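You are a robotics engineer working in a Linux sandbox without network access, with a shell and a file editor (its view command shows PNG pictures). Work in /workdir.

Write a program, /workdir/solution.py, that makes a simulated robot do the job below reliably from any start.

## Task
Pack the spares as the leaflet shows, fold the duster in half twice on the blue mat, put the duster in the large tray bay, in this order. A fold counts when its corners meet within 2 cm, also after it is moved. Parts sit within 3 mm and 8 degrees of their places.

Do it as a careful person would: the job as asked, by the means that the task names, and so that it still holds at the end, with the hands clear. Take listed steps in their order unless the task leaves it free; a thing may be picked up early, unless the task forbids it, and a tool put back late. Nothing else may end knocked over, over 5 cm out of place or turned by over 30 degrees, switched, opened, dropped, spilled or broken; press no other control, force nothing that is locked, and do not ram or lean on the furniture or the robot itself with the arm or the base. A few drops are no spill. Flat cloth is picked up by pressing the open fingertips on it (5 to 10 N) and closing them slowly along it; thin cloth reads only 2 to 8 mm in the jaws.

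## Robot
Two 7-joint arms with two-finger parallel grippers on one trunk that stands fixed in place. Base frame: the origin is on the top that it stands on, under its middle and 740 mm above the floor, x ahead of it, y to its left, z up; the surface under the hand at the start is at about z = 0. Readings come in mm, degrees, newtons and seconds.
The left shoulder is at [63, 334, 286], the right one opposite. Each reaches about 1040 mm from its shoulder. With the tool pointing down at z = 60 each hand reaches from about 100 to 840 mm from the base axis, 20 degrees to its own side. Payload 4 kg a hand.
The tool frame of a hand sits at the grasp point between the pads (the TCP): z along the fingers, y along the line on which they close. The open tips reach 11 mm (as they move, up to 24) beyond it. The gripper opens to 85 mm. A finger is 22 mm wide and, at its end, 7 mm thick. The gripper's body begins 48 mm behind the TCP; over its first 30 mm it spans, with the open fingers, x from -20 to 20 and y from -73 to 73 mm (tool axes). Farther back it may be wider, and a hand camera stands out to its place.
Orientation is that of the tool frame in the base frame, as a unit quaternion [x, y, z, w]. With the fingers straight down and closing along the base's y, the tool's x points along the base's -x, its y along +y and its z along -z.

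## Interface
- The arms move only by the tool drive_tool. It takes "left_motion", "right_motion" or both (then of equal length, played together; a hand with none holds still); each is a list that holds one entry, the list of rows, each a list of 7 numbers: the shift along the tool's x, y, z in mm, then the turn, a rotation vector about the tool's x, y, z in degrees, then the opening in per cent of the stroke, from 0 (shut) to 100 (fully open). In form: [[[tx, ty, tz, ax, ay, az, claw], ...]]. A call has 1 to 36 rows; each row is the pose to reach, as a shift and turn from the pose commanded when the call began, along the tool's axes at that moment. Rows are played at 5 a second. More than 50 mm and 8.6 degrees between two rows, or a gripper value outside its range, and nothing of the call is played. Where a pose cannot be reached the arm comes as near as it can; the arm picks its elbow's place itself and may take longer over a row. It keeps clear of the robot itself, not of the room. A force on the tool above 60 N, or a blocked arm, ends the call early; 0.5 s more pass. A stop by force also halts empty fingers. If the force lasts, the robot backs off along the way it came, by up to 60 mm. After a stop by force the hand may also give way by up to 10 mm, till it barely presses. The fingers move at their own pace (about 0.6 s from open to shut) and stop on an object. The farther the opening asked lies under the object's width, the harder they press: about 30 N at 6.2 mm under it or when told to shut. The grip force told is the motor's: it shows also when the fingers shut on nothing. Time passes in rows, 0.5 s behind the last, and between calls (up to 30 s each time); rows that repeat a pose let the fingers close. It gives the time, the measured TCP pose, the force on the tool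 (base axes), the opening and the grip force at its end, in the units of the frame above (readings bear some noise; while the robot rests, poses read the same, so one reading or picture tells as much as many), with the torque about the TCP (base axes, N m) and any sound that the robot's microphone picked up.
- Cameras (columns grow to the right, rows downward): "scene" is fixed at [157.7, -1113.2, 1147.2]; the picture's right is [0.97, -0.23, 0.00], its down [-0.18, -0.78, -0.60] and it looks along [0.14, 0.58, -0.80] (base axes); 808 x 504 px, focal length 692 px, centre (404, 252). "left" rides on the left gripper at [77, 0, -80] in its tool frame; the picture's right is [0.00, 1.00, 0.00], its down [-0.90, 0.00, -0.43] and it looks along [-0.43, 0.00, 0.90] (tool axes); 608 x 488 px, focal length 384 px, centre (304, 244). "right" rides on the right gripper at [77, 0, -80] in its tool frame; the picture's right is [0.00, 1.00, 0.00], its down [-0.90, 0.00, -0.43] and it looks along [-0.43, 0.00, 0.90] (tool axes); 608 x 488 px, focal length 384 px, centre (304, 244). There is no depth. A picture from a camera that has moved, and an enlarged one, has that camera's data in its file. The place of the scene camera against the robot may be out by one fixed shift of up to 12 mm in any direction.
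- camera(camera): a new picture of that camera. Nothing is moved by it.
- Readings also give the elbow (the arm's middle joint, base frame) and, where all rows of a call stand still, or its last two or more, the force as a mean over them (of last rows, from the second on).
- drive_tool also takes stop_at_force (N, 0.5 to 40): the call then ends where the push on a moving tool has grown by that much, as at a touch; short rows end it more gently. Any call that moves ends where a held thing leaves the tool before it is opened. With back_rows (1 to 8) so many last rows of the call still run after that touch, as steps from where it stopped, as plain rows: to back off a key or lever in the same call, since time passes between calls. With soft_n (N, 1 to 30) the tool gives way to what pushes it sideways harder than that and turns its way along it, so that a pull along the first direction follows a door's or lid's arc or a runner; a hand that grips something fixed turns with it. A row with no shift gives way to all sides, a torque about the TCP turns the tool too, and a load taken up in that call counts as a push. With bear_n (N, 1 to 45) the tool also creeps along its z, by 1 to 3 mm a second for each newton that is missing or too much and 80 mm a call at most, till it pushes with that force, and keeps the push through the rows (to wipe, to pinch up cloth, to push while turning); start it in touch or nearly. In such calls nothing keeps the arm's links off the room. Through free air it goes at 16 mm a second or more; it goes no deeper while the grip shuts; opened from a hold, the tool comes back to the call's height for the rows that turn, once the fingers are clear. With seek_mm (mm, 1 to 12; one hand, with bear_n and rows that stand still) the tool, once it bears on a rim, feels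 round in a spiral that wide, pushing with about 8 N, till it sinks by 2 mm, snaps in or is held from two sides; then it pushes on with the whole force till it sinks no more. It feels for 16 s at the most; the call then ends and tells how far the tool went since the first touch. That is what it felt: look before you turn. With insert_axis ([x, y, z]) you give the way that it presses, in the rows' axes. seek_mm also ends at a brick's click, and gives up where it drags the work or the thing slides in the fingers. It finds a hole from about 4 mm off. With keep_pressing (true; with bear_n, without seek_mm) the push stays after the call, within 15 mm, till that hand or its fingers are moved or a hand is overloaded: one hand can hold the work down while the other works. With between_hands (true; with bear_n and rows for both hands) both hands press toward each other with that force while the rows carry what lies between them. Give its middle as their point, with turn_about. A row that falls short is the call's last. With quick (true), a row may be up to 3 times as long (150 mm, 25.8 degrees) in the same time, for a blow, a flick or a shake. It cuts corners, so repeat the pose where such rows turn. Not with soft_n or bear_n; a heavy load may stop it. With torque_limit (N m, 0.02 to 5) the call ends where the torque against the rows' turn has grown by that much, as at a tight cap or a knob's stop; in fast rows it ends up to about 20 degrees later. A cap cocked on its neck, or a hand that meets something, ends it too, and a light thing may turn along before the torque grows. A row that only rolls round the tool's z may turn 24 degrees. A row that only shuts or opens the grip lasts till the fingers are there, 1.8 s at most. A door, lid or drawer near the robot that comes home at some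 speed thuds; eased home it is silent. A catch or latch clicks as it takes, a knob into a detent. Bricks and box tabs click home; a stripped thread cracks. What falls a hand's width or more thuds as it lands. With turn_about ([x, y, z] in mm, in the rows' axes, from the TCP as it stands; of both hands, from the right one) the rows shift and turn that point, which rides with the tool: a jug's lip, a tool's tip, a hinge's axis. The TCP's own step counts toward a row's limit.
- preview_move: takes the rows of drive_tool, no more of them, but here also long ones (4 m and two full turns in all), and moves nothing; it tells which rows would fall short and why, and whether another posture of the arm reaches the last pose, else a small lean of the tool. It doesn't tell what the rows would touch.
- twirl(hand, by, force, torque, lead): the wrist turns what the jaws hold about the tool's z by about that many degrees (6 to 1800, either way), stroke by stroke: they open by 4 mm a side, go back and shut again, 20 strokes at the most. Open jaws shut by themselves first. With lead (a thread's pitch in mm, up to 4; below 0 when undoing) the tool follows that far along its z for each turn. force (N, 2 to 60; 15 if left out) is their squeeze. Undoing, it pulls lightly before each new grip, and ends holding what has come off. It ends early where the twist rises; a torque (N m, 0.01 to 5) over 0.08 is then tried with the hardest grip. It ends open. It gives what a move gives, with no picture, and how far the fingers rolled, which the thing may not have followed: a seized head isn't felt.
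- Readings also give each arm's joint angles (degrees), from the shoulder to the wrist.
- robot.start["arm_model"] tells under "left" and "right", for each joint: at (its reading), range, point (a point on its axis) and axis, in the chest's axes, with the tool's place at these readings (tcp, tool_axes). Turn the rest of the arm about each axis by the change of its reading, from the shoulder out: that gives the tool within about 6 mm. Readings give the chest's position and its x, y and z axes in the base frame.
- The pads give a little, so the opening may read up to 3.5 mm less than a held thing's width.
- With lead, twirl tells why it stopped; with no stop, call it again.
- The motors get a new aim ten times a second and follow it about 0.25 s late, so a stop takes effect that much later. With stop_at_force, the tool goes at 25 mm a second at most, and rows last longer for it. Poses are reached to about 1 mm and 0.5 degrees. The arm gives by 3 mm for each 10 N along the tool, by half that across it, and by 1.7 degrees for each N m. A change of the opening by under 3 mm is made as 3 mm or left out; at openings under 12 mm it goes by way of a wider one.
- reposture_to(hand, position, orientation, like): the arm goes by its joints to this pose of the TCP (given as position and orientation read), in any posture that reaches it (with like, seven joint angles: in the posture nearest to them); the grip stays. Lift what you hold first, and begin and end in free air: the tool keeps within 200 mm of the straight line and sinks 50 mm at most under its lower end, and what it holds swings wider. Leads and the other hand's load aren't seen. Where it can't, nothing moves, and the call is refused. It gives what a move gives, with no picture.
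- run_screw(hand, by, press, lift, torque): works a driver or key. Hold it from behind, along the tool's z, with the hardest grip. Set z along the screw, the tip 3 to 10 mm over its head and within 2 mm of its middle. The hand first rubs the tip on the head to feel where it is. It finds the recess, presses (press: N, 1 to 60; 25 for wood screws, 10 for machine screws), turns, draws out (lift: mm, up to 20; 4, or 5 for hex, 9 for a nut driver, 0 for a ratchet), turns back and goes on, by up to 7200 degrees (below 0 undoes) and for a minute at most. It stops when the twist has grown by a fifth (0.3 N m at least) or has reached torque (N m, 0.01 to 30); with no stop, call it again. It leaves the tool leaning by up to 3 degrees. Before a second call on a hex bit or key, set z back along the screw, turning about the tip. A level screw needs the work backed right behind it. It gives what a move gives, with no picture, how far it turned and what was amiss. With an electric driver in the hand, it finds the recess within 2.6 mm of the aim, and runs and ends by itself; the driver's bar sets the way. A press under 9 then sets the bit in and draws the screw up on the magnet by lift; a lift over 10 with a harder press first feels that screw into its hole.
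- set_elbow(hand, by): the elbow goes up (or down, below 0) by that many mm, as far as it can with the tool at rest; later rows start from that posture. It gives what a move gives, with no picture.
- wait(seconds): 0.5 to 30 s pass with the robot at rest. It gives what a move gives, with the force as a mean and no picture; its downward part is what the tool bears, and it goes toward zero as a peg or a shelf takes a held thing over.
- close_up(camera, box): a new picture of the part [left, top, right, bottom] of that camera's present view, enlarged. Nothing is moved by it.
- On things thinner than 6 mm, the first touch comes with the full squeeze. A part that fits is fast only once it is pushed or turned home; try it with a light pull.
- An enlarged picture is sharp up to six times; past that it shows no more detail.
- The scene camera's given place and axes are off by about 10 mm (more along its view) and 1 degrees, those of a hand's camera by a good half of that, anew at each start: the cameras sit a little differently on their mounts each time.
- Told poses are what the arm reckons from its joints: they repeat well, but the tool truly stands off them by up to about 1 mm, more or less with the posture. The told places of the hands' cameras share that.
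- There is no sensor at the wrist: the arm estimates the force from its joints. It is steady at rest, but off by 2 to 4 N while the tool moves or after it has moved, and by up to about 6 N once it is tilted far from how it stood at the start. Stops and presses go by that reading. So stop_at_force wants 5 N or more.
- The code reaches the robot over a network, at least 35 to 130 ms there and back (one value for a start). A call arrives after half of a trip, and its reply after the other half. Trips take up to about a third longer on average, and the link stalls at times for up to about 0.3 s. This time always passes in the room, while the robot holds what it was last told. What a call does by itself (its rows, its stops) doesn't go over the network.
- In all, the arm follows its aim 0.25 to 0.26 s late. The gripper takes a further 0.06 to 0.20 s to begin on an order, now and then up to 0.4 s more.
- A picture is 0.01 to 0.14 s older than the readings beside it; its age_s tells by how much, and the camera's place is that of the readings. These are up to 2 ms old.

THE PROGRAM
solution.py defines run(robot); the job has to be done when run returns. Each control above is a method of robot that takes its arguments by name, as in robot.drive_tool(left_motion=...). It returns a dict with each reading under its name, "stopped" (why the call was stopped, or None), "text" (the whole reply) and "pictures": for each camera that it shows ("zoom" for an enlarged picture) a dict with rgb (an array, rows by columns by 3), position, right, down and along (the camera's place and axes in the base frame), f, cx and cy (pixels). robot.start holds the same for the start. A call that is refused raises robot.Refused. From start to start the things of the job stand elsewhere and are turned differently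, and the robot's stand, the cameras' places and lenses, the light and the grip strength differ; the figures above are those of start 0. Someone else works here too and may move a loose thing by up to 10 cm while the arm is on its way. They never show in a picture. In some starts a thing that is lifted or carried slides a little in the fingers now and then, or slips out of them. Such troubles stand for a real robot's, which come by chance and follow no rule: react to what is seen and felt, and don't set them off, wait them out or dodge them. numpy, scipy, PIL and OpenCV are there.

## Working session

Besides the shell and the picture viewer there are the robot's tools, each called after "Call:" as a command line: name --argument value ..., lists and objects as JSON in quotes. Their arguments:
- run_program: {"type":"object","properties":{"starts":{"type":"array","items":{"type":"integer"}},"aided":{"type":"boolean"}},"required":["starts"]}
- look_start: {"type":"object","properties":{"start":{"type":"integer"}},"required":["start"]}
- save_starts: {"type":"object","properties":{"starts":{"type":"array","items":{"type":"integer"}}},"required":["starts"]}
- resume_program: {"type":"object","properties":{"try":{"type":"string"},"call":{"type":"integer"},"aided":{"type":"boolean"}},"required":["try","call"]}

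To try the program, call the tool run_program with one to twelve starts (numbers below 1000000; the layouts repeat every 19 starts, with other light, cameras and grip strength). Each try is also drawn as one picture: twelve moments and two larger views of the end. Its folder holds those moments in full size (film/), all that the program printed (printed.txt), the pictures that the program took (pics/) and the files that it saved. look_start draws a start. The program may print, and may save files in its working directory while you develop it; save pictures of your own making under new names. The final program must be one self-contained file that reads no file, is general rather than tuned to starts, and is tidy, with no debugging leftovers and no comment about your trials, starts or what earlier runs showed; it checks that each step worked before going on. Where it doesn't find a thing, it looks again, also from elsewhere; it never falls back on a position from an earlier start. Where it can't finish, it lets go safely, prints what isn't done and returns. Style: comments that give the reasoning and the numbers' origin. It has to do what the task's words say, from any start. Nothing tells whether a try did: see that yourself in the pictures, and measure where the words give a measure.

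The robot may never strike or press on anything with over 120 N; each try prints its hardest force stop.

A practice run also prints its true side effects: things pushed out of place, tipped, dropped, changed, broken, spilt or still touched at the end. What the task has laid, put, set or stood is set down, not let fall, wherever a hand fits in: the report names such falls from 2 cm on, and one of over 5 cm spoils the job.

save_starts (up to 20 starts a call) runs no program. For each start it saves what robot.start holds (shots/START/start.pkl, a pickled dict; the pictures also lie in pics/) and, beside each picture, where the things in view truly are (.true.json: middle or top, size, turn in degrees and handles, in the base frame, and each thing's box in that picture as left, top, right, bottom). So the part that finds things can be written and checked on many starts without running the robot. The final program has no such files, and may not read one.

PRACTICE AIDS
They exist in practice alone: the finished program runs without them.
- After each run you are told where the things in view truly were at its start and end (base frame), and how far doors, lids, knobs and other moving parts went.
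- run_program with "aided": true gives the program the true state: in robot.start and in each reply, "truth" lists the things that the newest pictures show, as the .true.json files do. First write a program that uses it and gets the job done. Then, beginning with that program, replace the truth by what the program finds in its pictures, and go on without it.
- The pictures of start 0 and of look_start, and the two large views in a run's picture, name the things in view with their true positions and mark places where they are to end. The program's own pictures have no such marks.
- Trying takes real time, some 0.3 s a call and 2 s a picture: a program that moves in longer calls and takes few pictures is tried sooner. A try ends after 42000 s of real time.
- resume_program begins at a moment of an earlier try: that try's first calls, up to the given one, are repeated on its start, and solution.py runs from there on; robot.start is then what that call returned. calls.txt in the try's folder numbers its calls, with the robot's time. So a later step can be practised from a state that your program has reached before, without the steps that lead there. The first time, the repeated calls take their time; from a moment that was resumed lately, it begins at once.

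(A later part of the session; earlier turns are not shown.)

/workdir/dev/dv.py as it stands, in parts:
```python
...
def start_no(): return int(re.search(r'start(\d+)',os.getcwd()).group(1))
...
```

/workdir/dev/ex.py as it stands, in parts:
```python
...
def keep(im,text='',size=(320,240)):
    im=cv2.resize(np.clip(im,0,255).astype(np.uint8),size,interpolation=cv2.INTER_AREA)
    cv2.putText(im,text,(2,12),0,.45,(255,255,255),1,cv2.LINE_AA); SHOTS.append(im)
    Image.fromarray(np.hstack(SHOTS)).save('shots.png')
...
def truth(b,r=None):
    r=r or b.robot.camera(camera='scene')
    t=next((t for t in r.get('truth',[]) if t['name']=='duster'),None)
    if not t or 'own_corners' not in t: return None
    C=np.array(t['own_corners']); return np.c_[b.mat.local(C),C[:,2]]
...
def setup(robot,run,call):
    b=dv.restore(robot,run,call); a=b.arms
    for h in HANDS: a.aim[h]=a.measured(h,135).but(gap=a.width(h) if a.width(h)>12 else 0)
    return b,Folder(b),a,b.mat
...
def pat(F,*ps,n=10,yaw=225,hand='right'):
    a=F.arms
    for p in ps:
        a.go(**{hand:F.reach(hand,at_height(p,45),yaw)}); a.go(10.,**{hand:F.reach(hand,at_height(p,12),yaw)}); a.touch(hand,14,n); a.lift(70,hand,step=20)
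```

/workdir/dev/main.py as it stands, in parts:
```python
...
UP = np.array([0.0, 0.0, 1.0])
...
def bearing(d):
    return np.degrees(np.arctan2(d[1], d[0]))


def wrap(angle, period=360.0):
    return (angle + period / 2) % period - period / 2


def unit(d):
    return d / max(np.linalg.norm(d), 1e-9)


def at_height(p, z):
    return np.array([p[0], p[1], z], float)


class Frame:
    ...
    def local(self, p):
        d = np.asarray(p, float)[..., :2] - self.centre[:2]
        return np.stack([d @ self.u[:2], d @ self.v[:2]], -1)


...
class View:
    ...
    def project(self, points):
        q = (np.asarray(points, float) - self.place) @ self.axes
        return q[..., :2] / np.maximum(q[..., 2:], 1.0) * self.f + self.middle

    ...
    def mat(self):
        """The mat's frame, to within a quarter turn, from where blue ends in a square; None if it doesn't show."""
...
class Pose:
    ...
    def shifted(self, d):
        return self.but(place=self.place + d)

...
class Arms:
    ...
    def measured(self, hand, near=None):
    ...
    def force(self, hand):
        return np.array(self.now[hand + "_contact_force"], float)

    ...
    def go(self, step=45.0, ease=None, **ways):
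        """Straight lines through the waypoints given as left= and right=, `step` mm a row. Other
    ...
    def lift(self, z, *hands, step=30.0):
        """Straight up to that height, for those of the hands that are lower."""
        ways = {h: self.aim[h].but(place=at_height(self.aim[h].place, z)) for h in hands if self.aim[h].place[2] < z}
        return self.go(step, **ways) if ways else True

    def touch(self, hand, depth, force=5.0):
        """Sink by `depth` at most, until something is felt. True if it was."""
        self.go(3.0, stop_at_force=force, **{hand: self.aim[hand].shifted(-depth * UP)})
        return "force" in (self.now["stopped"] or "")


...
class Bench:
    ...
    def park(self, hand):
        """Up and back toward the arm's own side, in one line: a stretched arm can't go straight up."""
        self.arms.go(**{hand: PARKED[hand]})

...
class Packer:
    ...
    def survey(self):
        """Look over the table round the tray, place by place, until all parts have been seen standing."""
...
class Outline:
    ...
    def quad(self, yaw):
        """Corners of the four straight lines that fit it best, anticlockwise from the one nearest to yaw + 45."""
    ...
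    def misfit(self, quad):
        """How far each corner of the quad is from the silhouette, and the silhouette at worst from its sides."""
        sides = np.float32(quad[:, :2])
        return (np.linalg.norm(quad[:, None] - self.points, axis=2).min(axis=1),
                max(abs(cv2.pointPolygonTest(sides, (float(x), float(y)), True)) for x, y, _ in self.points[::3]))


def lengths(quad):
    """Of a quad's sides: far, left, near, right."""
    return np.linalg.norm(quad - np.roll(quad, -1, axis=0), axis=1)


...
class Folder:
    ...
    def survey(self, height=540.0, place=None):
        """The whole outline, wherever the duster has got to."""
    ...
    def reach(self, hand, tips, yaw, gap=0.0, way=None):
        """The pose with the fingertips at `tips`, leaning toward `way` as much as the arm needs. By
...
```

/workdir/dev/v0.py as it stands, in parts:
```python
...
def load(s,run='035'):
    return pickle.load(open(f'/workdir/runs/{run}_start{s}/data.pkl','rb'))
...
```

```bash
cd /workdir && cat dev/ex.py dev/cl.py dev/dv.py; cat solution.py
```

```text
"""dev: experiment helpers"""
import sys,os,re; sys.path.insert(0,'/workdir/dev')
import dv, cl, main, numpy as np, cv2
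from main import *
from PIL import Image
def variant(vs,first):
    return vs[(int(re.search(r'runs/(\d+)_',os.getcwd()).group(1))-first)%len(vs)]
SHOTS=[]
def keep(im,text='',size=(320,240)):
    im=cv2.resize(np.clip(im,0,255).astype(np.uint8),size,interpolation=cv2.INTER_AREA)
    cv2.putText(im,text,(2,12),0,.45,(255,255,255),1,cv2.LINE_AA); SHOTS.append(im)
    Image.fromarray(np.hstack(SHOTS)).save('shots.png')
def zoom(b,hand,target,half,text=''):
    pic=b.robot.camera(camera=hand)['pictures'][hand] if not hasattr(b,'_v') else None
    v=View(pic,b.mount[hand]); x,y=v.project(target); s=half*v.f/np.linalg.norm(target-v.place)
    box=[int(max(x-s*4/3,0)),int(max(y-s,0)),int(min(x+s*4/3,607)),int(min(y+s,487))]
    r=b.robot.close_up(camera=hand,box=box); keep(r['pictures']['zoom']['rgb'],text); return r
def truth(b,r=None):
    r=r or b.robot.camera(camera='scene')
    t=next((t for t in r.get('truth',[]) if t['name']=='duster'),None)
    if not t or 'own_corners' not in t: return None
    C=np.array(t['own_corners']); return np.c_[b.mat.local(C),C[:,2]]
def show(C): return 'none' if C is None else ' '.join(','.join(str(int(round(x))) for x in c) for c in C)+f' |{cl.spread_of(C):.0f}'
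def setup(robot,run,call):
    b=dv.restore(robot,run,call); a=b.arms
    for h in HANDS: a.aim[h]=a.measured(h,135).but(gap=a.width(h) if a.width(h)>12 else 0)
    return b,Folder(b),a,b.mat
def hem_at(o,p,inward):
    f=Frame(p,bearing(inward)); x,y=f.local(o.points).T
    m=(abs(y)<11)&(abs(x)<45); return f(np.median(x[m]),0,CLOTH_TOP)
def shove2(b,hem,inward,yaw,G,roll,force,out=8,hand='right',step=4):
    a=b.arms; w=G+out; yaw=135+wrap(yaw-135)
    g=Pose.of_tips(hem+(G-w/2)*inward,yaw,roll*inward,w)
    way=heading(yaw)*np.sign(heading(yaw)@(SHOULDER[hand]-hem))
    for _ in range(3): g=Pose.of_tips(hem+(G-w/2)*inward,yaw,Pose(g.place,yaw,roll*inward).eased(hand,way).lean,w)
    a.go(**{hand:g.shifted(60*UP)}); a.go(15.,**{hand:g.shifted(12*UP)}); a.touch(hand,21)
    gaps=[w,w,w,*np.arange(w-step,12.5,-step),0,0,0]
    a.play({hand:[a.aim[hand].shifted(inward*(w-max(x,8))/2).but(gap=x) for x in gaps]},bear_n=force)
    return g,w
def unshove(b,g,w,inward,hand='right'):
    a=b.arms; p=a.aim[hand]
    a.play({hand:[p.shifted(-inward*(x-4)/2+1*UP).but(gap=x) for x in (14,22,30,w)]}); a.lift(70,hand,step=15)
def top(F,p,text,h=330,hand='left'):
    F.bench.park('left' if hand=='right' else 'right')
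    o=F.view_of(hand,p,h); keep(o.view.plan(o.view.rgb,Frame(p,F.mat.yaw+90),8,160,1)[40:280],text); return o
SV=[]
def side(b,p,text,k=1):
    if not SV: SV.append(View(b.robot.camera(camera='scene')['pictures']['scene']))
    x,y=SV[0].project(p)
    r=b.robot.close_up(camera='scene',box=[int(x-80*k),int(y-60*k),int(x+80*k),int(y+60*k)]); keep(r['pictures']['zoom']['rgb'],text); print(text,show(truth(b,r)),b.arms.width('right'))
def shove3(b,hem,inward,yaw,G,h,force,end=0,look=None,out=8,r0=None,hand='right'):
    """roll grows so that both tips stay down on a step of h mm"""
    a=b.arms; w=G+out; yaw=135+wrap(yaw-135)
    way=heading(yaw)*np.sign(heading(yaw)@(SHOULDER[hand]-hem))
    def pose(x):
        roll=r0 if r0 is not None else np.degrees(h/(max(x,14)+7)); tips=at_height(hem,MAT_TOP+h/2)+(G-max(x,8)/2)*inward
        g=Pose.of_tips(tips,yaw,roll*inward,x)
        for _ in range(3): g=Pose.of_tips(tips,yaw,Pose(g.place,yaw,roll*inward).eased(hand,way).lean,x)
        return g
    g=pose(w)
    a.go(**{hand:g.shifted(60*UP)}); a.go(15.,**{hand:g.shifted(12*UP)}); a.touch(hand,21)
    gaps=[w,w,w,*np.arange(w-4,max(12.5,end),-4),end,end,end]
    parts=[gaps] if look is None else [[x for x in gaps if lo<=x<hi] for hi,lo in((99,36),(36,22),(22,13),(13,0))]
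    for part in parts:
        dz=a.aim[hand].place[2]-pose(a.aim[hand].gap).place[2]
        a.play({hand:[pose(x).shifted(dz*UP) for x in part]},bear_n=force)
        if look: look(part[-1])
    return g,w
def pat(F,*ps,n=10,yaw=225,hand='right'):
    a=F.arms
    for p in ps:
        a.go(**{hand:F.reach(hand,at_height(p,45),yaw)}); a.go(10.,**{hand:F.reach(hand,at_height(p,12),yaw)}); a.touch(hand,14,n); a.lift(70,hand,step=20)
"""dev: tiles of every duster outline with truth, choices"""
import sys; sys.path.insert(0,'/workdir/dev')
import dv, pickle, numpy as np, cv2; from dv import main
from main import *
from PIL import Image
TILES=[]; DATA=[]; TRUTH=[None]; MAT=[None]
def px(p):
    u,v=MAT[0].local(p).T; return np.stack([(290-v)*.5,(250-u)*.5],-1).round().astype(int)
def tile(view):
    m=MAT[0]; u,v=np.meshgrid(250-np.arange(230)*2.,290-np.arange(210)*2.,indexing='ij')
    if m.local(view.place)[0]>260: u=u+220; v=v-120
    q=view.project(m(u,v,5)).astype(np.float32)
    return np.ascontiguousarray(np.clip(cv2.remap(view.rgb,q[...,0],q[...,1],cv2.INTER_LINEAR),0,255).astype(np.uint8))
def save():
    if TILES: Image.fromarray(np.hstack(TILES)).save('tiles.png')
    pickle.dump(DATA,open('looks.pkl','wb'))
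_look=Bench.look
def look(s,hand,pose=None):
    if pose is not None: s.arms.go(**{hand:pose})
    r=s.robot.camera(camera=hand); TRUTH[0]=next((t for t in r.get('truth',[]) if t['name']=='duster'),None)
    return View(r['pictures'][hand],s.mount[hand],s.white[hand])
Bench.look=look
def spread_of(C): return max(np.linalg.norm(a-b) for a in C for b in C)
_view_of=Folder.view_of
_view_tail=Folder.view_tail
def view_of(s,hand=None,place=None,height=None):
    o=_view_of(s,hand,place,height) if hand else _view_tail(s); MAT[0]=s.mat; t=tile(o.view); T=TRUTH[0]; C=None
    if T and 'own_corners' in T:
        C=np.array(T['own_corners']); main.log(' truth',np.c_[s.mat.local(C),C[:,2]].round().astype(int).tolist(),T['lies_open'])
        for p in px(C+(s.mat.u*-220+s.mat.v*120)*(s.mat.local(o.view.place)[0]>260)): cv2.circle(t,tuple(map(int,p)),2,(0,255,0),-1)
    cv2.putText(t,f"{dv.start_no()}:{dv.CALLS[0]} {o.area/729:.0f}%",(2,11),0,.4,(255,255,255),1,cv2.LINE_AA)
    TILES.append(t); DATA.append((dv.CALLS[0],C,T and T.get('lies_open'),list(s.sure),list(s.used))); save()
    return o
Folder.view_of=view_of; Folder.view_tail=view_of
_pinch=Folder.pinch
def pinch(s,grips,*a,**k):
    if TILES:
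        for h,g in grips.items():
            c=g.place+g.turn.apply(22*UP); d=heading(g.yaw+90)*g.gap/2
            cv2.line(TILES[-1],*[tuple(map(int,px(c+k*d))) for k in(1,-1)],(0,255,255) if h=='left' else (255,0,255),1)
        save()
    return _pinch(s,grips,*a,**k)
Folder.pinch=pinch
import sys,os,pickle,re; sys.path.insert(0,'/workdir/dev')
import numpy as np, importlib, main
importlib.reload(main)
np.set_printoptions(precision=1,suppress=True,linewidth=170)
def fmt(w):
    if isinstance(w,(float,np.floating)): return f'{w:.2f}'.rstrip('0').rstrip('.')
    return str(w)
LOG=[]; BENCH=[]
def log(*w,show=False):
    s=' '.join(map(fmt,w)); LOG.append(s)
    with open('log.txt','a') as f: f.write(f'[{CALLS[0]}] '+s+'\n')
    if (show and not QUIET) or VERBOSE: print(s)
    if BENCH and BENCH[0].tray is not None:
        b=BENCH[0]; pickle.dump(dict(mount=b.mount,white=b.white,tray=(b.tray.centre,b.tray.yaw),mat=b.mat and (b.mat.centre,b.mat.yaw)),open('bench.pkl','wb'))
VERBOSE=False; QUIET=False; CALLS=[0]
main.log=log
_init=main.Bench.__init__
class Counted:
    def __init__(s,r): s._r=r
    def __getattr__(s,k):
        a=getattr(s._r,k)
        if not callable(a): return a
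        def f(*x,**y):
            CALLS[0]+=1; r=a(*x,**y)
            if k=='drive_tool':
                st=r['stopped']; note=[]
                if st and 'as was asked' not in st: note.append(st[:150])
                for h in main.HANDS:
                    F=np.array(r[h+'_contact_force'])
                    if np.linalg.norm(F)>12: note.append(f'{h} F {F}')
                    if r[h+'_elbow'][2]<260: note.append(f"{h} elbow {r[h+'_elbow']}")
                note+=[f'{q}: {str(r[q])[:100]}' for q in r if not q.startswith(('left_','right_','chest','time_s','text','truth','pictures','stopped','left joints allow','right joints allow'))]
                if note: log('  !!',*note)
            return r
        return f
def init(s,robot): _init(s,Counted(robot)); BENCH[:]=[s]
main.Bench.__init__=init
def start_no(): return int(re.search(r'start(\d+)',os.getcwd()).group(1))
def restore(robot,run,call=0):
    """Bench with the calibration of an earlier try, for resume_program"""
    b=main.Bench(robot); d=pickle.load(open(f'/workdir/runs/{run}/bench.pkl','rb')); CALLS[0]=call
    b.mount,b.white,b.tray=d['mount'],d['white'],main.Frame(*d['tray']); b.mat=d['mat'] and main.Frame(*d['mat'])
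    return b
_play=main.Arms.play
def play(s,rows,**o):
    ok=_play(s,rows,**o)
    if not ok and not s.now['stopped']: log('  !! short',*[(h[0],(s.measured(h).place-r[-1].place).round().tolist()) for h,r in rows.items()])
    return ok
main.Arms.play=play
import sys; sys.path.insert(0,'/workdir/dev')
from ex import *
def run(robot):
    b,F,a,mat=setup(robot,'047_start0',164); tray=b.tray
    for h,r0,force in ((3.3,3.5,12),(3.3,None,12),(4.5,None,20)):
        o=top(F,mat(80,70),'quarter',330); SHOTS.pop(); q=o.quad(mat.yaw); print(show(truth(b))); b.park('left')
        along=unit(q[0]-q[1]); inv=np.cross(along,UP); inward=-along; hem=q[0]+20*inv; yaw=135+wrap(bearing(inward)+90-135)
        def look(x):
            r=zoom(b,'right',at_height(hem+(52-max(x,8)/2)*inward-14*inv,a.measured('right').place[2]-14),26,str(x)); print(x,a.measured('right').place[2].round(1),a.width('right'),end='; ')
        g,w=shove3(b,hem,inward,yaw,52,h,force,look=look,r0=r0); held=a.aim['right']
        a.go(8.,right=held.shifted(30*UP)); look(0); print(show(truth(b)))
        a.go(8.,right=held.shifted(1*UP)); unshove(b,g,w,inward)
        pat(F,hem+24*inward,hem+24*inward+35*inv)
    print(show(truth(b)))
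```

```bash
cd /workdir && cat dev/src/f_outline.py dev/src/d_bench.py
```

```text
# --------------------------------------------------------------------------- the duster's shape

class Corner:
    """A tip of the silhouette: where it is, the ways its two edges run, the angle between them, and
    how like a square corner of one flat layer it is (0 to 1). A place on a hem may stand in for the
    corner that lies `short` mm farther on."""

    def __init__(self, place, edges, angle, clean, short=0.0):
        self.place, self.edges, self.angle, self.clean, self.short = place, edges, angle, clean, short


class Outline:
    """The duster's silhouette on the level z: `points` in the base frame, anticlockwise, a millimetre apart."""
    HALF = 400

    def __init__(self, view, z):
        self.view, self.frame = view, Frame(view.place, 0)
        cover = np.uint8(self.plan(view.colour("orange"), z) > 0.5)
        blobs = cv2.findContours(cv2.morphologyEx(cover, cv2.MORPH_OPEN, np.ones((3, 3), np.uint8)),
                                 cv2.RETR_EXTERNAL, cv2.CHAIN_APPROX_NONE)[0]
        blob = max(blobs, key=cv2.contourArea, default=None)
        self.area = 0.0 if blob is None else cv2.contourArea(blob)
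        if self.area < 3500:   # the oil dropper has its colour too, but even a tight wad is larger
            self.area = 0.0
            return
        self.mask = cv2.drawContours(np.zeros_like(cover), [blob], 0, 1, -1) > 0
        ring = blob[:, 0, ::-1] - float(self.HALF)
        ring = ring if cv2.contourArea(np.float32(ring), oriented=True) > 0 else ring[::-1]
        ring = ndimage.gaussian_filter1d(ring, 1.2, axis=0, mode="wrap")
        run = np.r_[0, np.cumsum(np.linalg.norm(np.diff(ring, axis=0), axis=1))]
        self.points = self.frame(*(np.interp(np.arange(run[-1]), run, x) for x in ring.T), z)
        self.middle = self.frame(*(np.argwhere(self.mask).mean(axis=0) - self.HALF), z)
        x, y = view.project(self.points).T
        # Shut fingers reach up to row 310 in the middle of the picture, their knuckles to row 420.
        self.whole = bool(np.all((abs(x - 304) < 298) & (y > 5) & (y < np.clip(250 + abs(x - 304), 304, 410))))
        # Where the cloth slopes, its nap shines pale; the edge of a layer casts a shadow.
        depth, light = (cv2.GaussianBlur(self.plan(image, z), (0, 0), 1.5) for image in (view.rg - view.bg, view.light))
        self.flat = self.mask & (depth > np.percentile(depth[self.mask], 85) - 0.22) & (np.hypot(*np.gradient(light)) < 0.02)

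    def plan(self, image, z):
        return self.view.plan(image, self.frame, z, self.HALF, 1.0)

    def likeness(self, place, inward, angle, radius):
        """How well the cloth round `place` agrees with a flat wedge of that angle: overlap over union."""
        u, v = np.mgrid[-radius:radius + 1, -radius:radius + 1]
        near = np.hypot(u, v) < radius
        wedge = near & (abs(wrap(bearing((u, v)) - inward)) < angle / 2)
        a, b = np.round(self.frame.local(place)).astype(int) + self.HALF
        mask, flat = (np.pad(m, radius)[a:a + len(u), b:b + len(u)] for m in (self.mask, self.flat))
        return (flat & wedge).sum() / (mask & near | wedge).sum()

    def corners(self):
        ahead, back = (np.roll(self.points, k, axis=0) - self.points for k in (-26, 26))
        angles = (bearing(back.T) - bearing(ahead.T)) % 360
        found = []
        for i in np.flatnonzero((angles == ndimage.minimum_filter1d(angles, 41, mode="wrap")) & (angles < 135)):
            ring = np.roll(self.points, -i, axis=0)
            found.append(Corner(ring[0], [unit(ring[40 * k] - ring[6 * k]) for k in (1, -1)], angles[i],
                                self.likeness(ring[0], bearing(ahead[i]) + angles[i] / 2, 90, 50)))
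        return found

    def pairs(self):
        """Places that two hands might take: any two tips, or a clean corner and a place far along its hem.
        The corner at that hem's end is often doubled over, and only falls open if it is left free."""
        corners = self.corners()
        pairs = [(a, b) for a in corners for b in corners if a is not b]
        for corner in (c for c in corners if c.clean > 0.6):
            ring = np.roll(self.points, -np.linalg.norm(self.points - corner.place, axis=1).argmin(), axis=0)
            for k in (1, -1):
                end, held = ring[240 * k % len(ring)], ring[220 * k % len(ring)]
                if np.linalg.norm(end - corner.place) > 232 and self.straight(corner.place, end):
                    back = unit(ring[190 * k] - end)
                    stand_in = Corner(end, [back], 180, self.likeness(held, bearing(back) - 90 * k, 180, 32), DUSTER - 240)
                    pairs += [(corner, stand_in), (stand_in, corner)]
        return pairs

    def straight(self, a, b):
        """Whether the silhouette runs straight from a to b."""
        along = a + np.linspace(0.1, 0.9, 17)[:, None] * (b - a)
        return np.linalg.norm(along[:, None] - self.points, axis=2).min(axis=1).max() < 12

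    def quad(self, yaw):
        """Corners of the four straight lines that fit it best, anticlockwise from the one nearest to yaw + 45."""
        centre, _, turn = cv2.minAreaRect(np.float32(self.points[:, :2]))
        lines = []
        for k in range(4):
            side = Frame(centre, yaw + wrap(turn - yaw, 90) + 90 * k)
            x, y = side.local(self.points).T
            on = self.points[(x > 0.5 * x.max()) & (abs(y) < 0.75 * abs(y).max()), :2]
            dx, dy, x0, y0 = cv2.fitLine(np.float32(on), cv2.DIST_L1, 0, 0.01, 0.001).ravel()
            lines.append((dy, -dx, dx * y0 - dy * x0))
        meets = np.cross(lines, np.roll(lines, -1, axis=0))
        return np.c_[meets[:, :2] / meets[:, 2:], np.full(4, self.points[0, 2])]

    def misfit(self, quad):
        """How far each corner of the quad is from the silhouette, and the silhouette at worst from its sides."""
        sides = np.float32(quad[:, :2])
        return (np.linalg.norm(quad[:, None] - self.points, axis=2).min(axis=1),
                max(abs(cv2.pointPolygonTest(sides, (float(x), float(y)), True)) for x, y, _ in self.points[::3]))


def lengths(quad):
    """Of a quad's sides: far, left, near, right."""
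    return np.linalg.norm(quad - np.roll(quad, -1, axis=0), axis=1)


# --------------------------------------------------------------------------- the bench

PARKED = {"left": Pose((220, 110, 330), 135), "right": Pose((420, -470, 330), 135)}
HOVER = 165.0   # TCP height from which what lies under the tool shows clear of the fingers and their load


class Bench:
    """The robot with what it has learnt about its cameras and the table."""

    def __init__(self, robot):
        self.robot, self.arms = robot, Arms(robot)
        self.mount = {hand: np.zeros(6) for hand in HANDS}
        self.white = {hand: np.ones(3) for hand in HANDS}
        self.tray = self.mat = None

    def look(self, hand, pose=None):
        if pose is not None:
            self.arms.go(**{hand: pose})
        picture = self.robot.camera(camera=hand)["pictures"][hand]
        return View(picture, self.mount[hand], self.white[hand])

    def park(self, hand):
        """Up and back toward the arm's own side, in one line: a stretched arm can't go straight up."""
        self.arms.go(**{hand: PARKED[hand]})

    def find_tray(self):
        """Look over the right arm's part of the table until the tray shows."""
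        for x, y in ((400, -430), (480, -300), (420, -600), (300, -560), (560, -460)):
            tray = self.look("right", Pose((x, y, 330), 135)).tray()
            if tray is not None:
                self.tray = tray
                return
        raise Trouble("the tray was not found")

    def rings(self, view, reach, spares=RINGED):
        """Sightings of those empty holders that lie clear of the picture's edge and the fingers."""
        found = []
        for spare in spares:
            x, y = view.project(self.tray(*spare.seat, RING_TOP / 2))
            if 35 < x < 573 and 35 < y < (255 if abs(x - 304) < 150 else 300):
                centre, quality = view.holder(spare, self.tray, reach)
                if quality > 0.4:
                    found.append((view, spare, view.project(centre)))
        return found

    def learn_tray(self):
        """Find the tray. Its grey floor tells the right camera's colour cast, its rings the true mount."""
        self.find_tray()
        # Near and far, turned and shifted: only so do a mount's shift and its twist come apart.
        views = [self.look("right", Pose(self.tray(u, v, z), self.tray.yaw + yaw)) for u, v, z, yaw in
                 ((-30, 30, 300, 180), (-20, 90, 170, 180), (-30, 70, 160, 265), (40, 110, 290, 265), (-30, 110, 170, 90))]
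        floor = np.concatenate([view.plan(view.rgb, Frame(self.tray(u, -10), 0), TRAY_FLOOR, 16, 2).reshape(-1, 3)
                                for view in views for u in (-55, 55)])
        grey = np.median(floor[floor.min(axis=1) > 75], axis=0)   # not the fingers, nor outside the picture
        self.white["right"] = grey / grey[1]
        for view in views:
            view.set_white(self.white["right"])
        for reach in (20, 5):
            seen = [s for view in views for s in self.rings(view, reach)]
            if len(seen) < 10:
                return False
            self.mount["right"], self.tray, miss = fit_mount(
                views, lambda tray: [view.project(tray(*spare.seat, (TRAY_FLOOR + RING_TOP) / 2)) - px for view, spare, px in seen],
                self.tray, self.mount["right"])
        log("calibrated right", self.mount["right"], len(seen), miss, self.tray.centre, self.tray.yaw)
        return miss < 0.6

    def learn_mat(self):
        """Find the mat, with its u toward the tray. Its blue and its edges calibrate the left camera."""
        for x, y in ((130, -110), (300, -100), (200, 50), (250, -220)):
            view = self.look("left", Pose.looking((x, y, 0), 480, 135))
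            if (mat := view.mat()) is not None:
                break
        else:
            return False
        toward = bearing(self.tray.centre - mat.centre)
        self.mat = mat = Frame(mat.centre, toward + wrap(mat.yaw - toward, 90))
        blue = np.median(view.rgb[view.colour("mat") > 0.9], axis=0)
        self.white["left"] = blue / blue[1] / np.exp((-0.31, 0, 0.26))   # the mat's own colour under white light
        views = [self.look("left", Pose.looking(mat(u, v), distance, mat.yaw + yaw, slant)) for u, v, distance, yaw, slant in
                 ((-40, 40, 480, 180, 0), (-110, 150, 240, 180, 25), (-70, 90, 330, 100, 20), (90, 110, 250, 180, 5), (20, 90, 400, 260, 10))]
        for reach in (25, 6):
            seen = [(view, k, view.mat_edge(Frame(self.mat.centre, self.mat.yaw + k), reach)) for view in views for k in (0, 90, 180, 270)]
            if sum(len(px) for _, _, px in seen) < 60:
                return False
            self.mount["left"], self.mat, miss = fit_mount(
                views, lambda mat: [(Frame(mat.centre, mat.yaw + k).local(view.hit(px, MAT_TOP))[:, 0] - MAT_HALF)
                                    * view.f / view.place[2] for view, k, px in seen], self.mat, self.mount["left"])
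        log("calibrated left", self.mount["left"], sum(len(px) for _, _, px in seen), miss, self.mat.centre, self.mat.yaw, show=True)
        return miss < 0.6

    def get_bearings(self):
        self.arms.jaws(left=0, right=0)   # shut fingers hide least of the picture
        self.park("left")
        if not any(self.learn_tray() for _ in range(3)):
            raise Trouble("the right camera could not be calibrated on the tray's rings")
        self.park("right")
        if not any(self.learn_mat() for _ in range(3)):
            raise Trouble("the blue mat was not found")
        self.park("left")
```

```bash
cd /workdir; ls runs | tail -30
```

```text
042_start2
042_start3
042_start4
043_start13
044_start13
045_start0
045_start13
045_start14
045_start6
046_start0
047_start0
047_start13
047_start14
047_start2
047_start4
047_start6
048_start6
049_start6
050_start6
051_start0
052_start0
053_start0
054_start0
055_start0
056_start0
057_start0
058_start0
059_start0
060_start0
061_start0
```

```bash
cd /workdir
for s in 0 13 4 6; do echo == $s; grep -E "truth|measure|flat\?" runs/047_start$s/log.txt | tail -9 | cut -c1-170; done; cat dev/lg.sh dev/r.sh dev/shots.py; python3 - <<'E'
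import json
d=json.load(open('/workdir/shots/0/pics/000_scene.true.json')) if False else None
import glob
f=glob.glob('/workdir/shots/0/**/*.true.json',recursive=True); print(f)
for t in json.load(open(f[0])) if isinstance(json.load(open(f[0])),list) else json.load(open(f[0])).get('things',[]):
    if t['name']=='duster': print(t)
E
```

```text
== 0
[58]  flat? 0.47 [165.4 227.7 279.  211.9] [ 2.7 33.6  3.5 25.4] 15.8 0.72
[75]  truth [[173, -71, 4], [157, 193, 10], [-94, 198, 8], [-97, -71, 14]] 0.96
[75]  flat? 1.01 [261.9 276.7 272.6 272. ] [4.3 2.7 7.3 2.9] 7.87 0.96
[90]  truth [[158, 129, 4], [145, 132, 12], [-119, 142, 7], [-117, 138, 4]] 0.49
[90]  measure [277.9 141.3 269.8 132.3] [12.8  6.3  0.7  2.1] 8.56 False
[103]  truth [[158, 129, 4], [144, 132, 10], [156, 138, 10], [142, 134, 17]] 0.27
[103]  measure [135.5 142.3 136.4 136.6] [3.7 3.9 3.9 1.3] 4.48 True
[117]  truth [[358, -85, 5], [384, -118, 13], [388, -132, 19], [390, -116, 13]] 0.22
[117]  measure [137.5 149.5 146.  103.2] [ 7.4 11.2  2.4  8.7] 8.53 True
== 13
[108]  flat? 1.01 [274.7 271.9 270.9 275.3] [16.   1.4  9.9 10.6] 11.2 0.95
[122]  truth [[173, -45, 5], [159, 218, 1], [-107, 213, 5], [-91, -53, 23]] 0.99
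[122]  flat? 1.01 [275.7 269.9 273.1 274.8] [10.3  4.4  8.7  7.6] 8.23 0.95
[138]  truth [[149, 141, 10], [136, 135, 8], [-124, 143, 8], [-120, 140, 4]] 0.49
[138]  measure [281.1 140.6 272.5 136.9] [7.3 8.9 2.7 2.1] 11.21 True
[151]  truth [[149, 142, 5], [137, 136, 5], [153, 122, 36], [6, 169, 9]] 0.32
[151]  measure [217.7 157.  132.9 136.3] [13.8  7.8  0.1  2.8] 16.75 True
[165]  truth [[388, -118, 14], [394, -108, 11], [388, -131, 30], [327, -78, 11]] 0.23
[165]  measure [132.5 159.1 139.9 114.2] [13.1 21.1  4.4 17.6] 12.07 True
== 4
[142]  flat? 0.51 [493.7 171.9 104.1 294.4] [64.7 79.5  3.3  0.7] 53.32 0.79
[159]  truth [[178, -56, 5], [163, 214, 12], [-101, 204, 15], [-78, -46, 18]] 0.93
[159]  flat? 0.97 [268.7 264.9 261.8 274.9] [0.2 8.8 9.1 5.2] 11.09 0.93
[175]  truth [[162, 123, 4], [143, 139, 16], [-126, 136, 21], [-92, 139, 4]] 0.49
[175]  measure [277.5 139.7 281.7 128.9] [ 7.9 10.7  2.2  2.9] 8.4 False
[188]  truth [[162, 123, 4], [142, 143, 14], [178, 113, 4], [128, 119, 31]] 0.26
[188]  measure [153.7 140.1 140.1 137.1] [20.9  7.7  3.3  4.6] 13.86 True
[202]  truth [[390, -115, 18], [395, -101, 23], [388, -138, 14], [383, -99, 31]] 0.27
[202]  measure [143.  135.7 133.9 158.3] [ 4.6  4.   1.7 11.1] 9.69 True
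== 6
[112]  flat? 0.97 [269.8 270.9 257.6 274.7] [12.7  8.1  1.5  6.5] 14.62 0.92
[129]  truth [[-107, 200, 3], [-99, -68, 4], [148, -73, 7], [152, 195, 6]] 0.92
[129]  flat? 0.97 [268.4 276.6 266.  261.5] [ 5.5 11.8  6.5  6.7] 9.33 0.94
[145]  truth [[-116, 141, 15], [-111, 135, 16], [157, 137, 5], [147, 142, 13]] 0.5
[145]  measure [261.2 140.6 259.3 131.3] [2.2 7.9 1.8 0.3] 4.88 False
[158]  truth [[140, 134, 23], [127, 138, 16], [157, 137, 4], [148, 143, 11]] 0.27
[158]  measure [151.4 136.1 140.9 136. ] [9.3 3.3 5.5 0.9] 5.67 True
[172]  truth [[221, 68, 27], [390, -90, 15], [200, 83, 7], [193, 78, 4]] 0.36
[172]  measure [127.  163.4 163.2 240.3] [ 2.3 18.9  1.1  6.9] 26.38 False
#!/bin/bash
# lg.sh glob regex : matching log lines of each run on one line
for r in /workdir/runs/$1; do echo "== ${r##*/}"; grep -E "$2" $r/log.txt | sed "s/  */ /g; s/[(),']//g; s/\[ /[/g; s/ \]/]/g; s/\. / /g; s/\.\]/]/g" | cut -c1-${3:-200} | tr '\n' ' '; echo; done
#!/bin/bash
# r.sh glob scale cols : problems + shots montage
cd /workdir; grep -h '!!' runs/$1/log.txt | grep -v ' F ' | cut -c1-180 | head -6; python3 dev/shots.py ${2:-1} ${3:-4} "$1"
import sys,glob
from PIL import Image
sc,cols=float(sys.argv[1]),int(sys.argv[2]); rows=[]
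for pat in sys.argv[3:]:
    pat,_,sl=pat.partition('@')
    for f in sorted(glob.glob(f'/workdir/runs/{pat}/shots.png')):
        im=Image.open(f); ts=[im.crop((i,0,i+320,240)) for i in range(0,im.size[0],320)]
        if sl: ts=eval(f'ts[{sl}]')
        rows+=[ts[i:i+cols] for i in range(0,len(ts),cols)]
W=max(map(len,rows)); M=Image.new('RGB',(320*W,240*len(rows)))
for r,ts in enumerate(rows):
    for c,t in enumerate(ts): M.paste(t,(320*c,240*r))
M.resize((int(M.size[0]*sc),int(M.size[1]*sc)),Image.LANCZOS).save('/workdir/tmp/m.png')
['/workdir/shots/0/pics/000_scene.true.json', '/workdir/shots/0/pics/000_right.true.json', '/workdir/shots/0/pics/000_left.true.json']
{'name': 'duster', 'centre': [184.0, -192.0, 23.0], 'corners': [[257.0, -252.0, 4.0], [275.0, -135.0, 19.0], [106.0, -166.0, 31.0], [86.0, -217.0, 16.0]], 'top_z': 65.0, 'own_corners': [[86.0, -217.0, 16.0], [173.0, -241.0, 5.0], [193.0, -240.0, 18.0], [220.0, -118.0, 4.0]], 'lies_open': 0.24, 'box': [285, 195, 372, 251]}
```

```bash
cd /workdir && cat dev/src/b_see.py | head -120
```

```text
# --------------------------------------------------------------------------- pictures

def soft(margin, width):
    return np.clip(0.5 + margin / width, 0, 1).astype(np.float32)


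class View:
    """A hand camera's picture with its corrected pose and white-balanced colour ratios."""

    def __init__(self, picture, mount=np.zeros(6), white=np.ones(3)):
        self.rgb = np.asarray(picture["rgb"], np.float32)
        self.f = picture["f"]
        self.middle = np.array([picture["cx"], picture["cy"]]) - 0.5
        axes = np.array([picture[k] for k in ("right", "down", "along")], float).T
        self.told = np.array(picture["position"], float), Rotation.from_matrix(axes).as_matrix()
        self.set_mount(mount)
        self.set_white(white)

    def set_mount(self, mount):
        place, axes = self.told
        self.place = place + axes @ mount[:3]
        self.axes = axes @ Rotation.from_rotvec(mount[3:], degrees=True).as_matrix()

    def set_white(self, white):
        # Log ratios don't change with exposure or shade; the 6 counts tame the grain in the dark.
        logs = np.log(cv2.GaussianBlur(self.rgb, (0, 0), 0.7) / np.float32(white) + 6)
        self.rg, self.bg = logs[..., 0] - logs[..., 1], logs[..., 2] - logs[..., 1]
        self.light = logs[..., 1]
        self.maps = {}

    def project(self, points):
        q = (np.asarray(points, float) - self.place) @ self.axes
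        return q[..., :2] / np.maximum(q[..., 2:], 1.0) * self.f + self.middle

    def hit(self, pixels, z):
        """Where the rays of these pixels meet the level z."""
        n = (np.asarray(pixels, float) - self.middle) / self.f
        rays = np.concatenate([n, np.ones_like(n[..., :1])], -1) @ self.axes.T
        return self.place + rays * ((z - self.place[2]) / np.minimum(rays[..., 2:], -1e-3))

    def plan(self, image, frame, z, half, step, outside=0.0):
        """`image` redrawn as a map of the level z: index [i, j] is (u, v) = (i, j) * step - half."""
        g = np.arange(-half, half + step / 2, step)
        px = self.project(frame(g[:, None], g[None, :], z)).astype(np.float32)
        return cv2.remap(image, px[..., 0], px[..., 1], cv2.INTER_LINEAR, borderValue=outside)

    def colour(self, name):
        """How much each pixel has that colour, 0 to 1. The limits lie midway between the colour
        and what surrounds it: wood has rg 0.23 and bg -0.39, the tray 0 and 0, the mat -0.28 and 0.24."""
        if name not in self.maps:
            rg, bg = self.rg, self.bg
            rule = {
                "red": lambda: soft(rg - 0.6, 0.4) * soft(bg + 0.55, 0.15),
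                "green": lambda: soft(-0.22 - rg, 0.4) * soft(-0.18 - bg, 0.15),
                "blue": lambda: soft(bg - 0.3, 0.35),
                "yellow": lambda: soft(-0.74 - bg, 0.45) * soft(0.36 - rg, 0.1),
                "amber": lambda: soft(rg - bg - 0.95, 0.4) * soft(0.56 - rg, 0.1) * soft(rg - 0.2, 0.1),
                "copper": lambda: soft(rg - 0.5, 0.2) * soft(-0.5 - bg, 0.3),
                "brown": lambda: soft(rg - 0.17, 0.25) * soft(-0.3 - self.shade(), 0.2),
                "black": lambda: soft(-0.9 - self.shade(), 0.35) * soft(0.3 - abs(rg), 0.15) * soft(0.4 - abs(bg), 0.2),
                # Steel and white plastic: the tray, which sets the white balance, is 0.12 bluer than they are.
                "plain": lambda: np.maximum(self.colour("bright") * soft(rg - bg - 0.01, 0.04), soft(0.5 - rg + bg, 0.15)
                                            * soft(cv2.GaussianBlur(rg - bg, (0, 0), 1.5) - 0.06, 0.06) * soft(self.shade() + 1, 0.3)),
                "white": lambda: self.pale(0.19) * soft(self.shade() + 0.14, 0.15),
                "bright": lambda: self.pale(0.19) * soft(self.shade() - 0.1, 0.1),
                "wood": lambda: soft(0.11 - abs(rg - 0.24), 0.04) * soft(0.16 - abs(bg + 0.42), 0.06),
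                "mat": lambda: soft(bg - rg - 0.1, 0.5),
                "orange": lambda: soft(rg - 0.42, 0.2) * soft(rg - bg - 0.7, 0.2),   # the duster has rg 0.6, bg -1
            }
            self.maps[name] = rule[name]()
        return self.maps[name]

    def pale(self, limit):
        return soft(limit - abs(self.bg), 0.2) * soft(limit - 0.02 - abs(self.rg), 0.1)

    def shade(self):
        """Log lightness against the tray's floor (wood is 0.22 darker), as the exposure changes with the view."""
        if "shade" not in self.maps:
            grey = (abs(self.rg) < 0.03) & (abs(self.bg) < 0.04) & (self.light > np.median(self.light) - 0.3)
            wood = self.colour("wood") > 0.5
            level = np.percentile(self.light[grey], 70) if grey.mean() > 0.08 else \
                np.median(self.light[wood]) + 0.22 if wood.mean() > 0.02 else np.median(self.light)
            self.maps["shade"] = self.light - level
        return self.maps["shade"]

    def outline(self, centre, size, band, yaw=0.0):
        """Pixel outline of an upright cylinder (equal sizes) or box between two heights."""
        if size[0] == size[1]:
            a = np.linspace(0, 2 * np.pi, 40, endpoint=False)
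            u, v = np.cos(a), np.sin(a)
        else:
            u, v = np.array([1, 1, -1, -1]), np.array([1, -1, -1, 1])
        frame = Frame(centre, yaw)
        rims = [frame(u * size[0] / 2, v * size[1] / 2, z) for z in band]
        return cv2.convexHull(self.project(np.concatenate(rims)).astype(np.float32))[:, 0]

    def match(self, likeness, shape, centre, z, reach):
        """Slide a silhouette over a colour map. `shape(paint, centre)` gives its inside and the part
        that may have any colour. Returns the best centre and the contrast to the fringe (1 is perfect)."""
        centre, quality = at_height(centre, z), 0.0
        for _ in range(2):
            px = self.project(centre)
            scale = self.f / max((centre - self.place) @ self.axes[:, 2], 40.0)
            half, slide = int(44 * scale) + 4, int(reach * scale) + 2
            corner = np.round(px).astype(int) - half
            if not (0 <= px[0] < likeness.shape[1] and 0 <= px[1] < likeness.shape[0]):
                return centre, 0.0

            def paint(polygon):
                fine = np.zeros((8 * half + 4, 8 * half + 4), np.uint8)
                cv2.fillConvexPoly(fine, np.round(((polygon - corner + 0.5) * 4 - 0.5) * 16).astype(np.int32), 1, shift=4)
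                return fine

            inside, free = shape(paint, centre)
            fringe = (cv2.distanceTransform(1 - inside, cv2.DIST_L2, 3) < max(10 * scale, 8)) & (inside == 0)
            inside, fringe = (np.float32(m & (free == 0)) for m in (inside > 0, fringe))
            kernel = inside / max(inside.sum(), 1) - fringe / max(fringe.sum(), 1)
            kernel = 16 * cv2.resize(kernel, (2 * half + 1,) * 2, interpolation=cv2.INTER_AREA)
```

```bash
cd /workdir && cat >> dev/ex.py <<'E'
FLAT={0:75,13:122,4:159,6:129}
def corner_err(b,q):
    """true corners against the quad's: (du,dv outward-positive, z)"""
    C=truth(b)
    if C is None: return 'none'
    Q=b.mat.local(q); out=[]
    for k in range(4):
        i=np.linalg.norm(C[:,:2]-Q[k],axis=1).argmin(); s=np.sign(Q[k]-Q.mean(0))
        out.append(','.join(str(int(round(x))) for x in (*((C[i,:2]-Q[k])*s),C[i,2])))
    return '  '.join(out)
def zooms(b,o,ps,half,hand='left',text=''):
    v=o.view
    for p in ps:
        x,y=v.project(p); s=half*v.f/np.linalg.norm(p-v.place)
        r=b.robot.close_up(camera=hand,box=[int(max(x-s*4/3,0)),int(max(y-s,0)),int(min(x+s*4/3,607)),int(min(y+s,487))]); keep(r['pictures']['zoom']['rgb'],text)
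E
cat > solution.py <<'E'
import sys; sys.path.insert(0,'/workdir/dev')
from ex import *
def run(robot):
    s=dv.start_no(); b,F,a,mat=setup(robot,f'047_start{s}',FLAT[s])
    o=F.survey(); q=o.quad(mat.yaw); print(lengths(q),o.misfit(q)[0],corner_err(b,q)); c=q.mean(0)
    zooms(b,o,[p+20*unit(c-p) for p in q],45,text=str(s))
    for k in range(4):
        hand='left' if k in (1,2) else 'right'; b.park('left' if hand=='right' else 'right')
        out=unit(q[k]-c); yaw=135+wrap(bearing(out)-135,180)   # the fingers' width is along the sweep
        yaw=135+wrap(bearing(out)+90-135,180)
        p0=q[k]-75*out
        g=F.reach(hand,at_height(p0,12),yaw); a.go(**{hand:g.shifted(50*UP)}); a.go(15.,**{hand:g}); a.touch(hand,14)
        dz=a.measured(hand).place[2]+a.force(hand)[2]*.3-F.reach(hand,at_height(p0,0),yaw).place[2]
        a.go(6.,**{hand:[F.reach(hand,at_height(q[k]-d*out,dz+2),yaw) for d in (75,50,25,0,-10)]})
        print(k,hand,round(dz,1),np.linalg.norm(g.lean).round(),end='; ')
        a.lift(70,hand,step=20)
    o=F.survey(); q=o.quad(mat.yaw); print(); print(lengths(q),o.misfit(q)[0],corner_err(b,q)); c=q.mean(0)
    zooms(b,o,[p+20*unit(c-p) for p in q],45,text='swept')
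    for k in range(4):
        hand='left' if k in (1,2) else 'right'; b.park('left' if hand=='right' else 'right')
        out=unit(q[k]-c); yaw=135+wrap(bearing(out)+90-135,180)
        pat(F,q[k]-36*out,q[k]-18*out,yaw=yaw,hand=hand)
    o=F.survey(); q=o.quad(mat.yaw); print(lengths(q),o.misfit(q)[0],corner_err(b,q)); c=q.mean(0)
    zooms(b,o,[p+20*unit(c-p) for p in q],45,text='patted')
E
```

```text
(no output)
```

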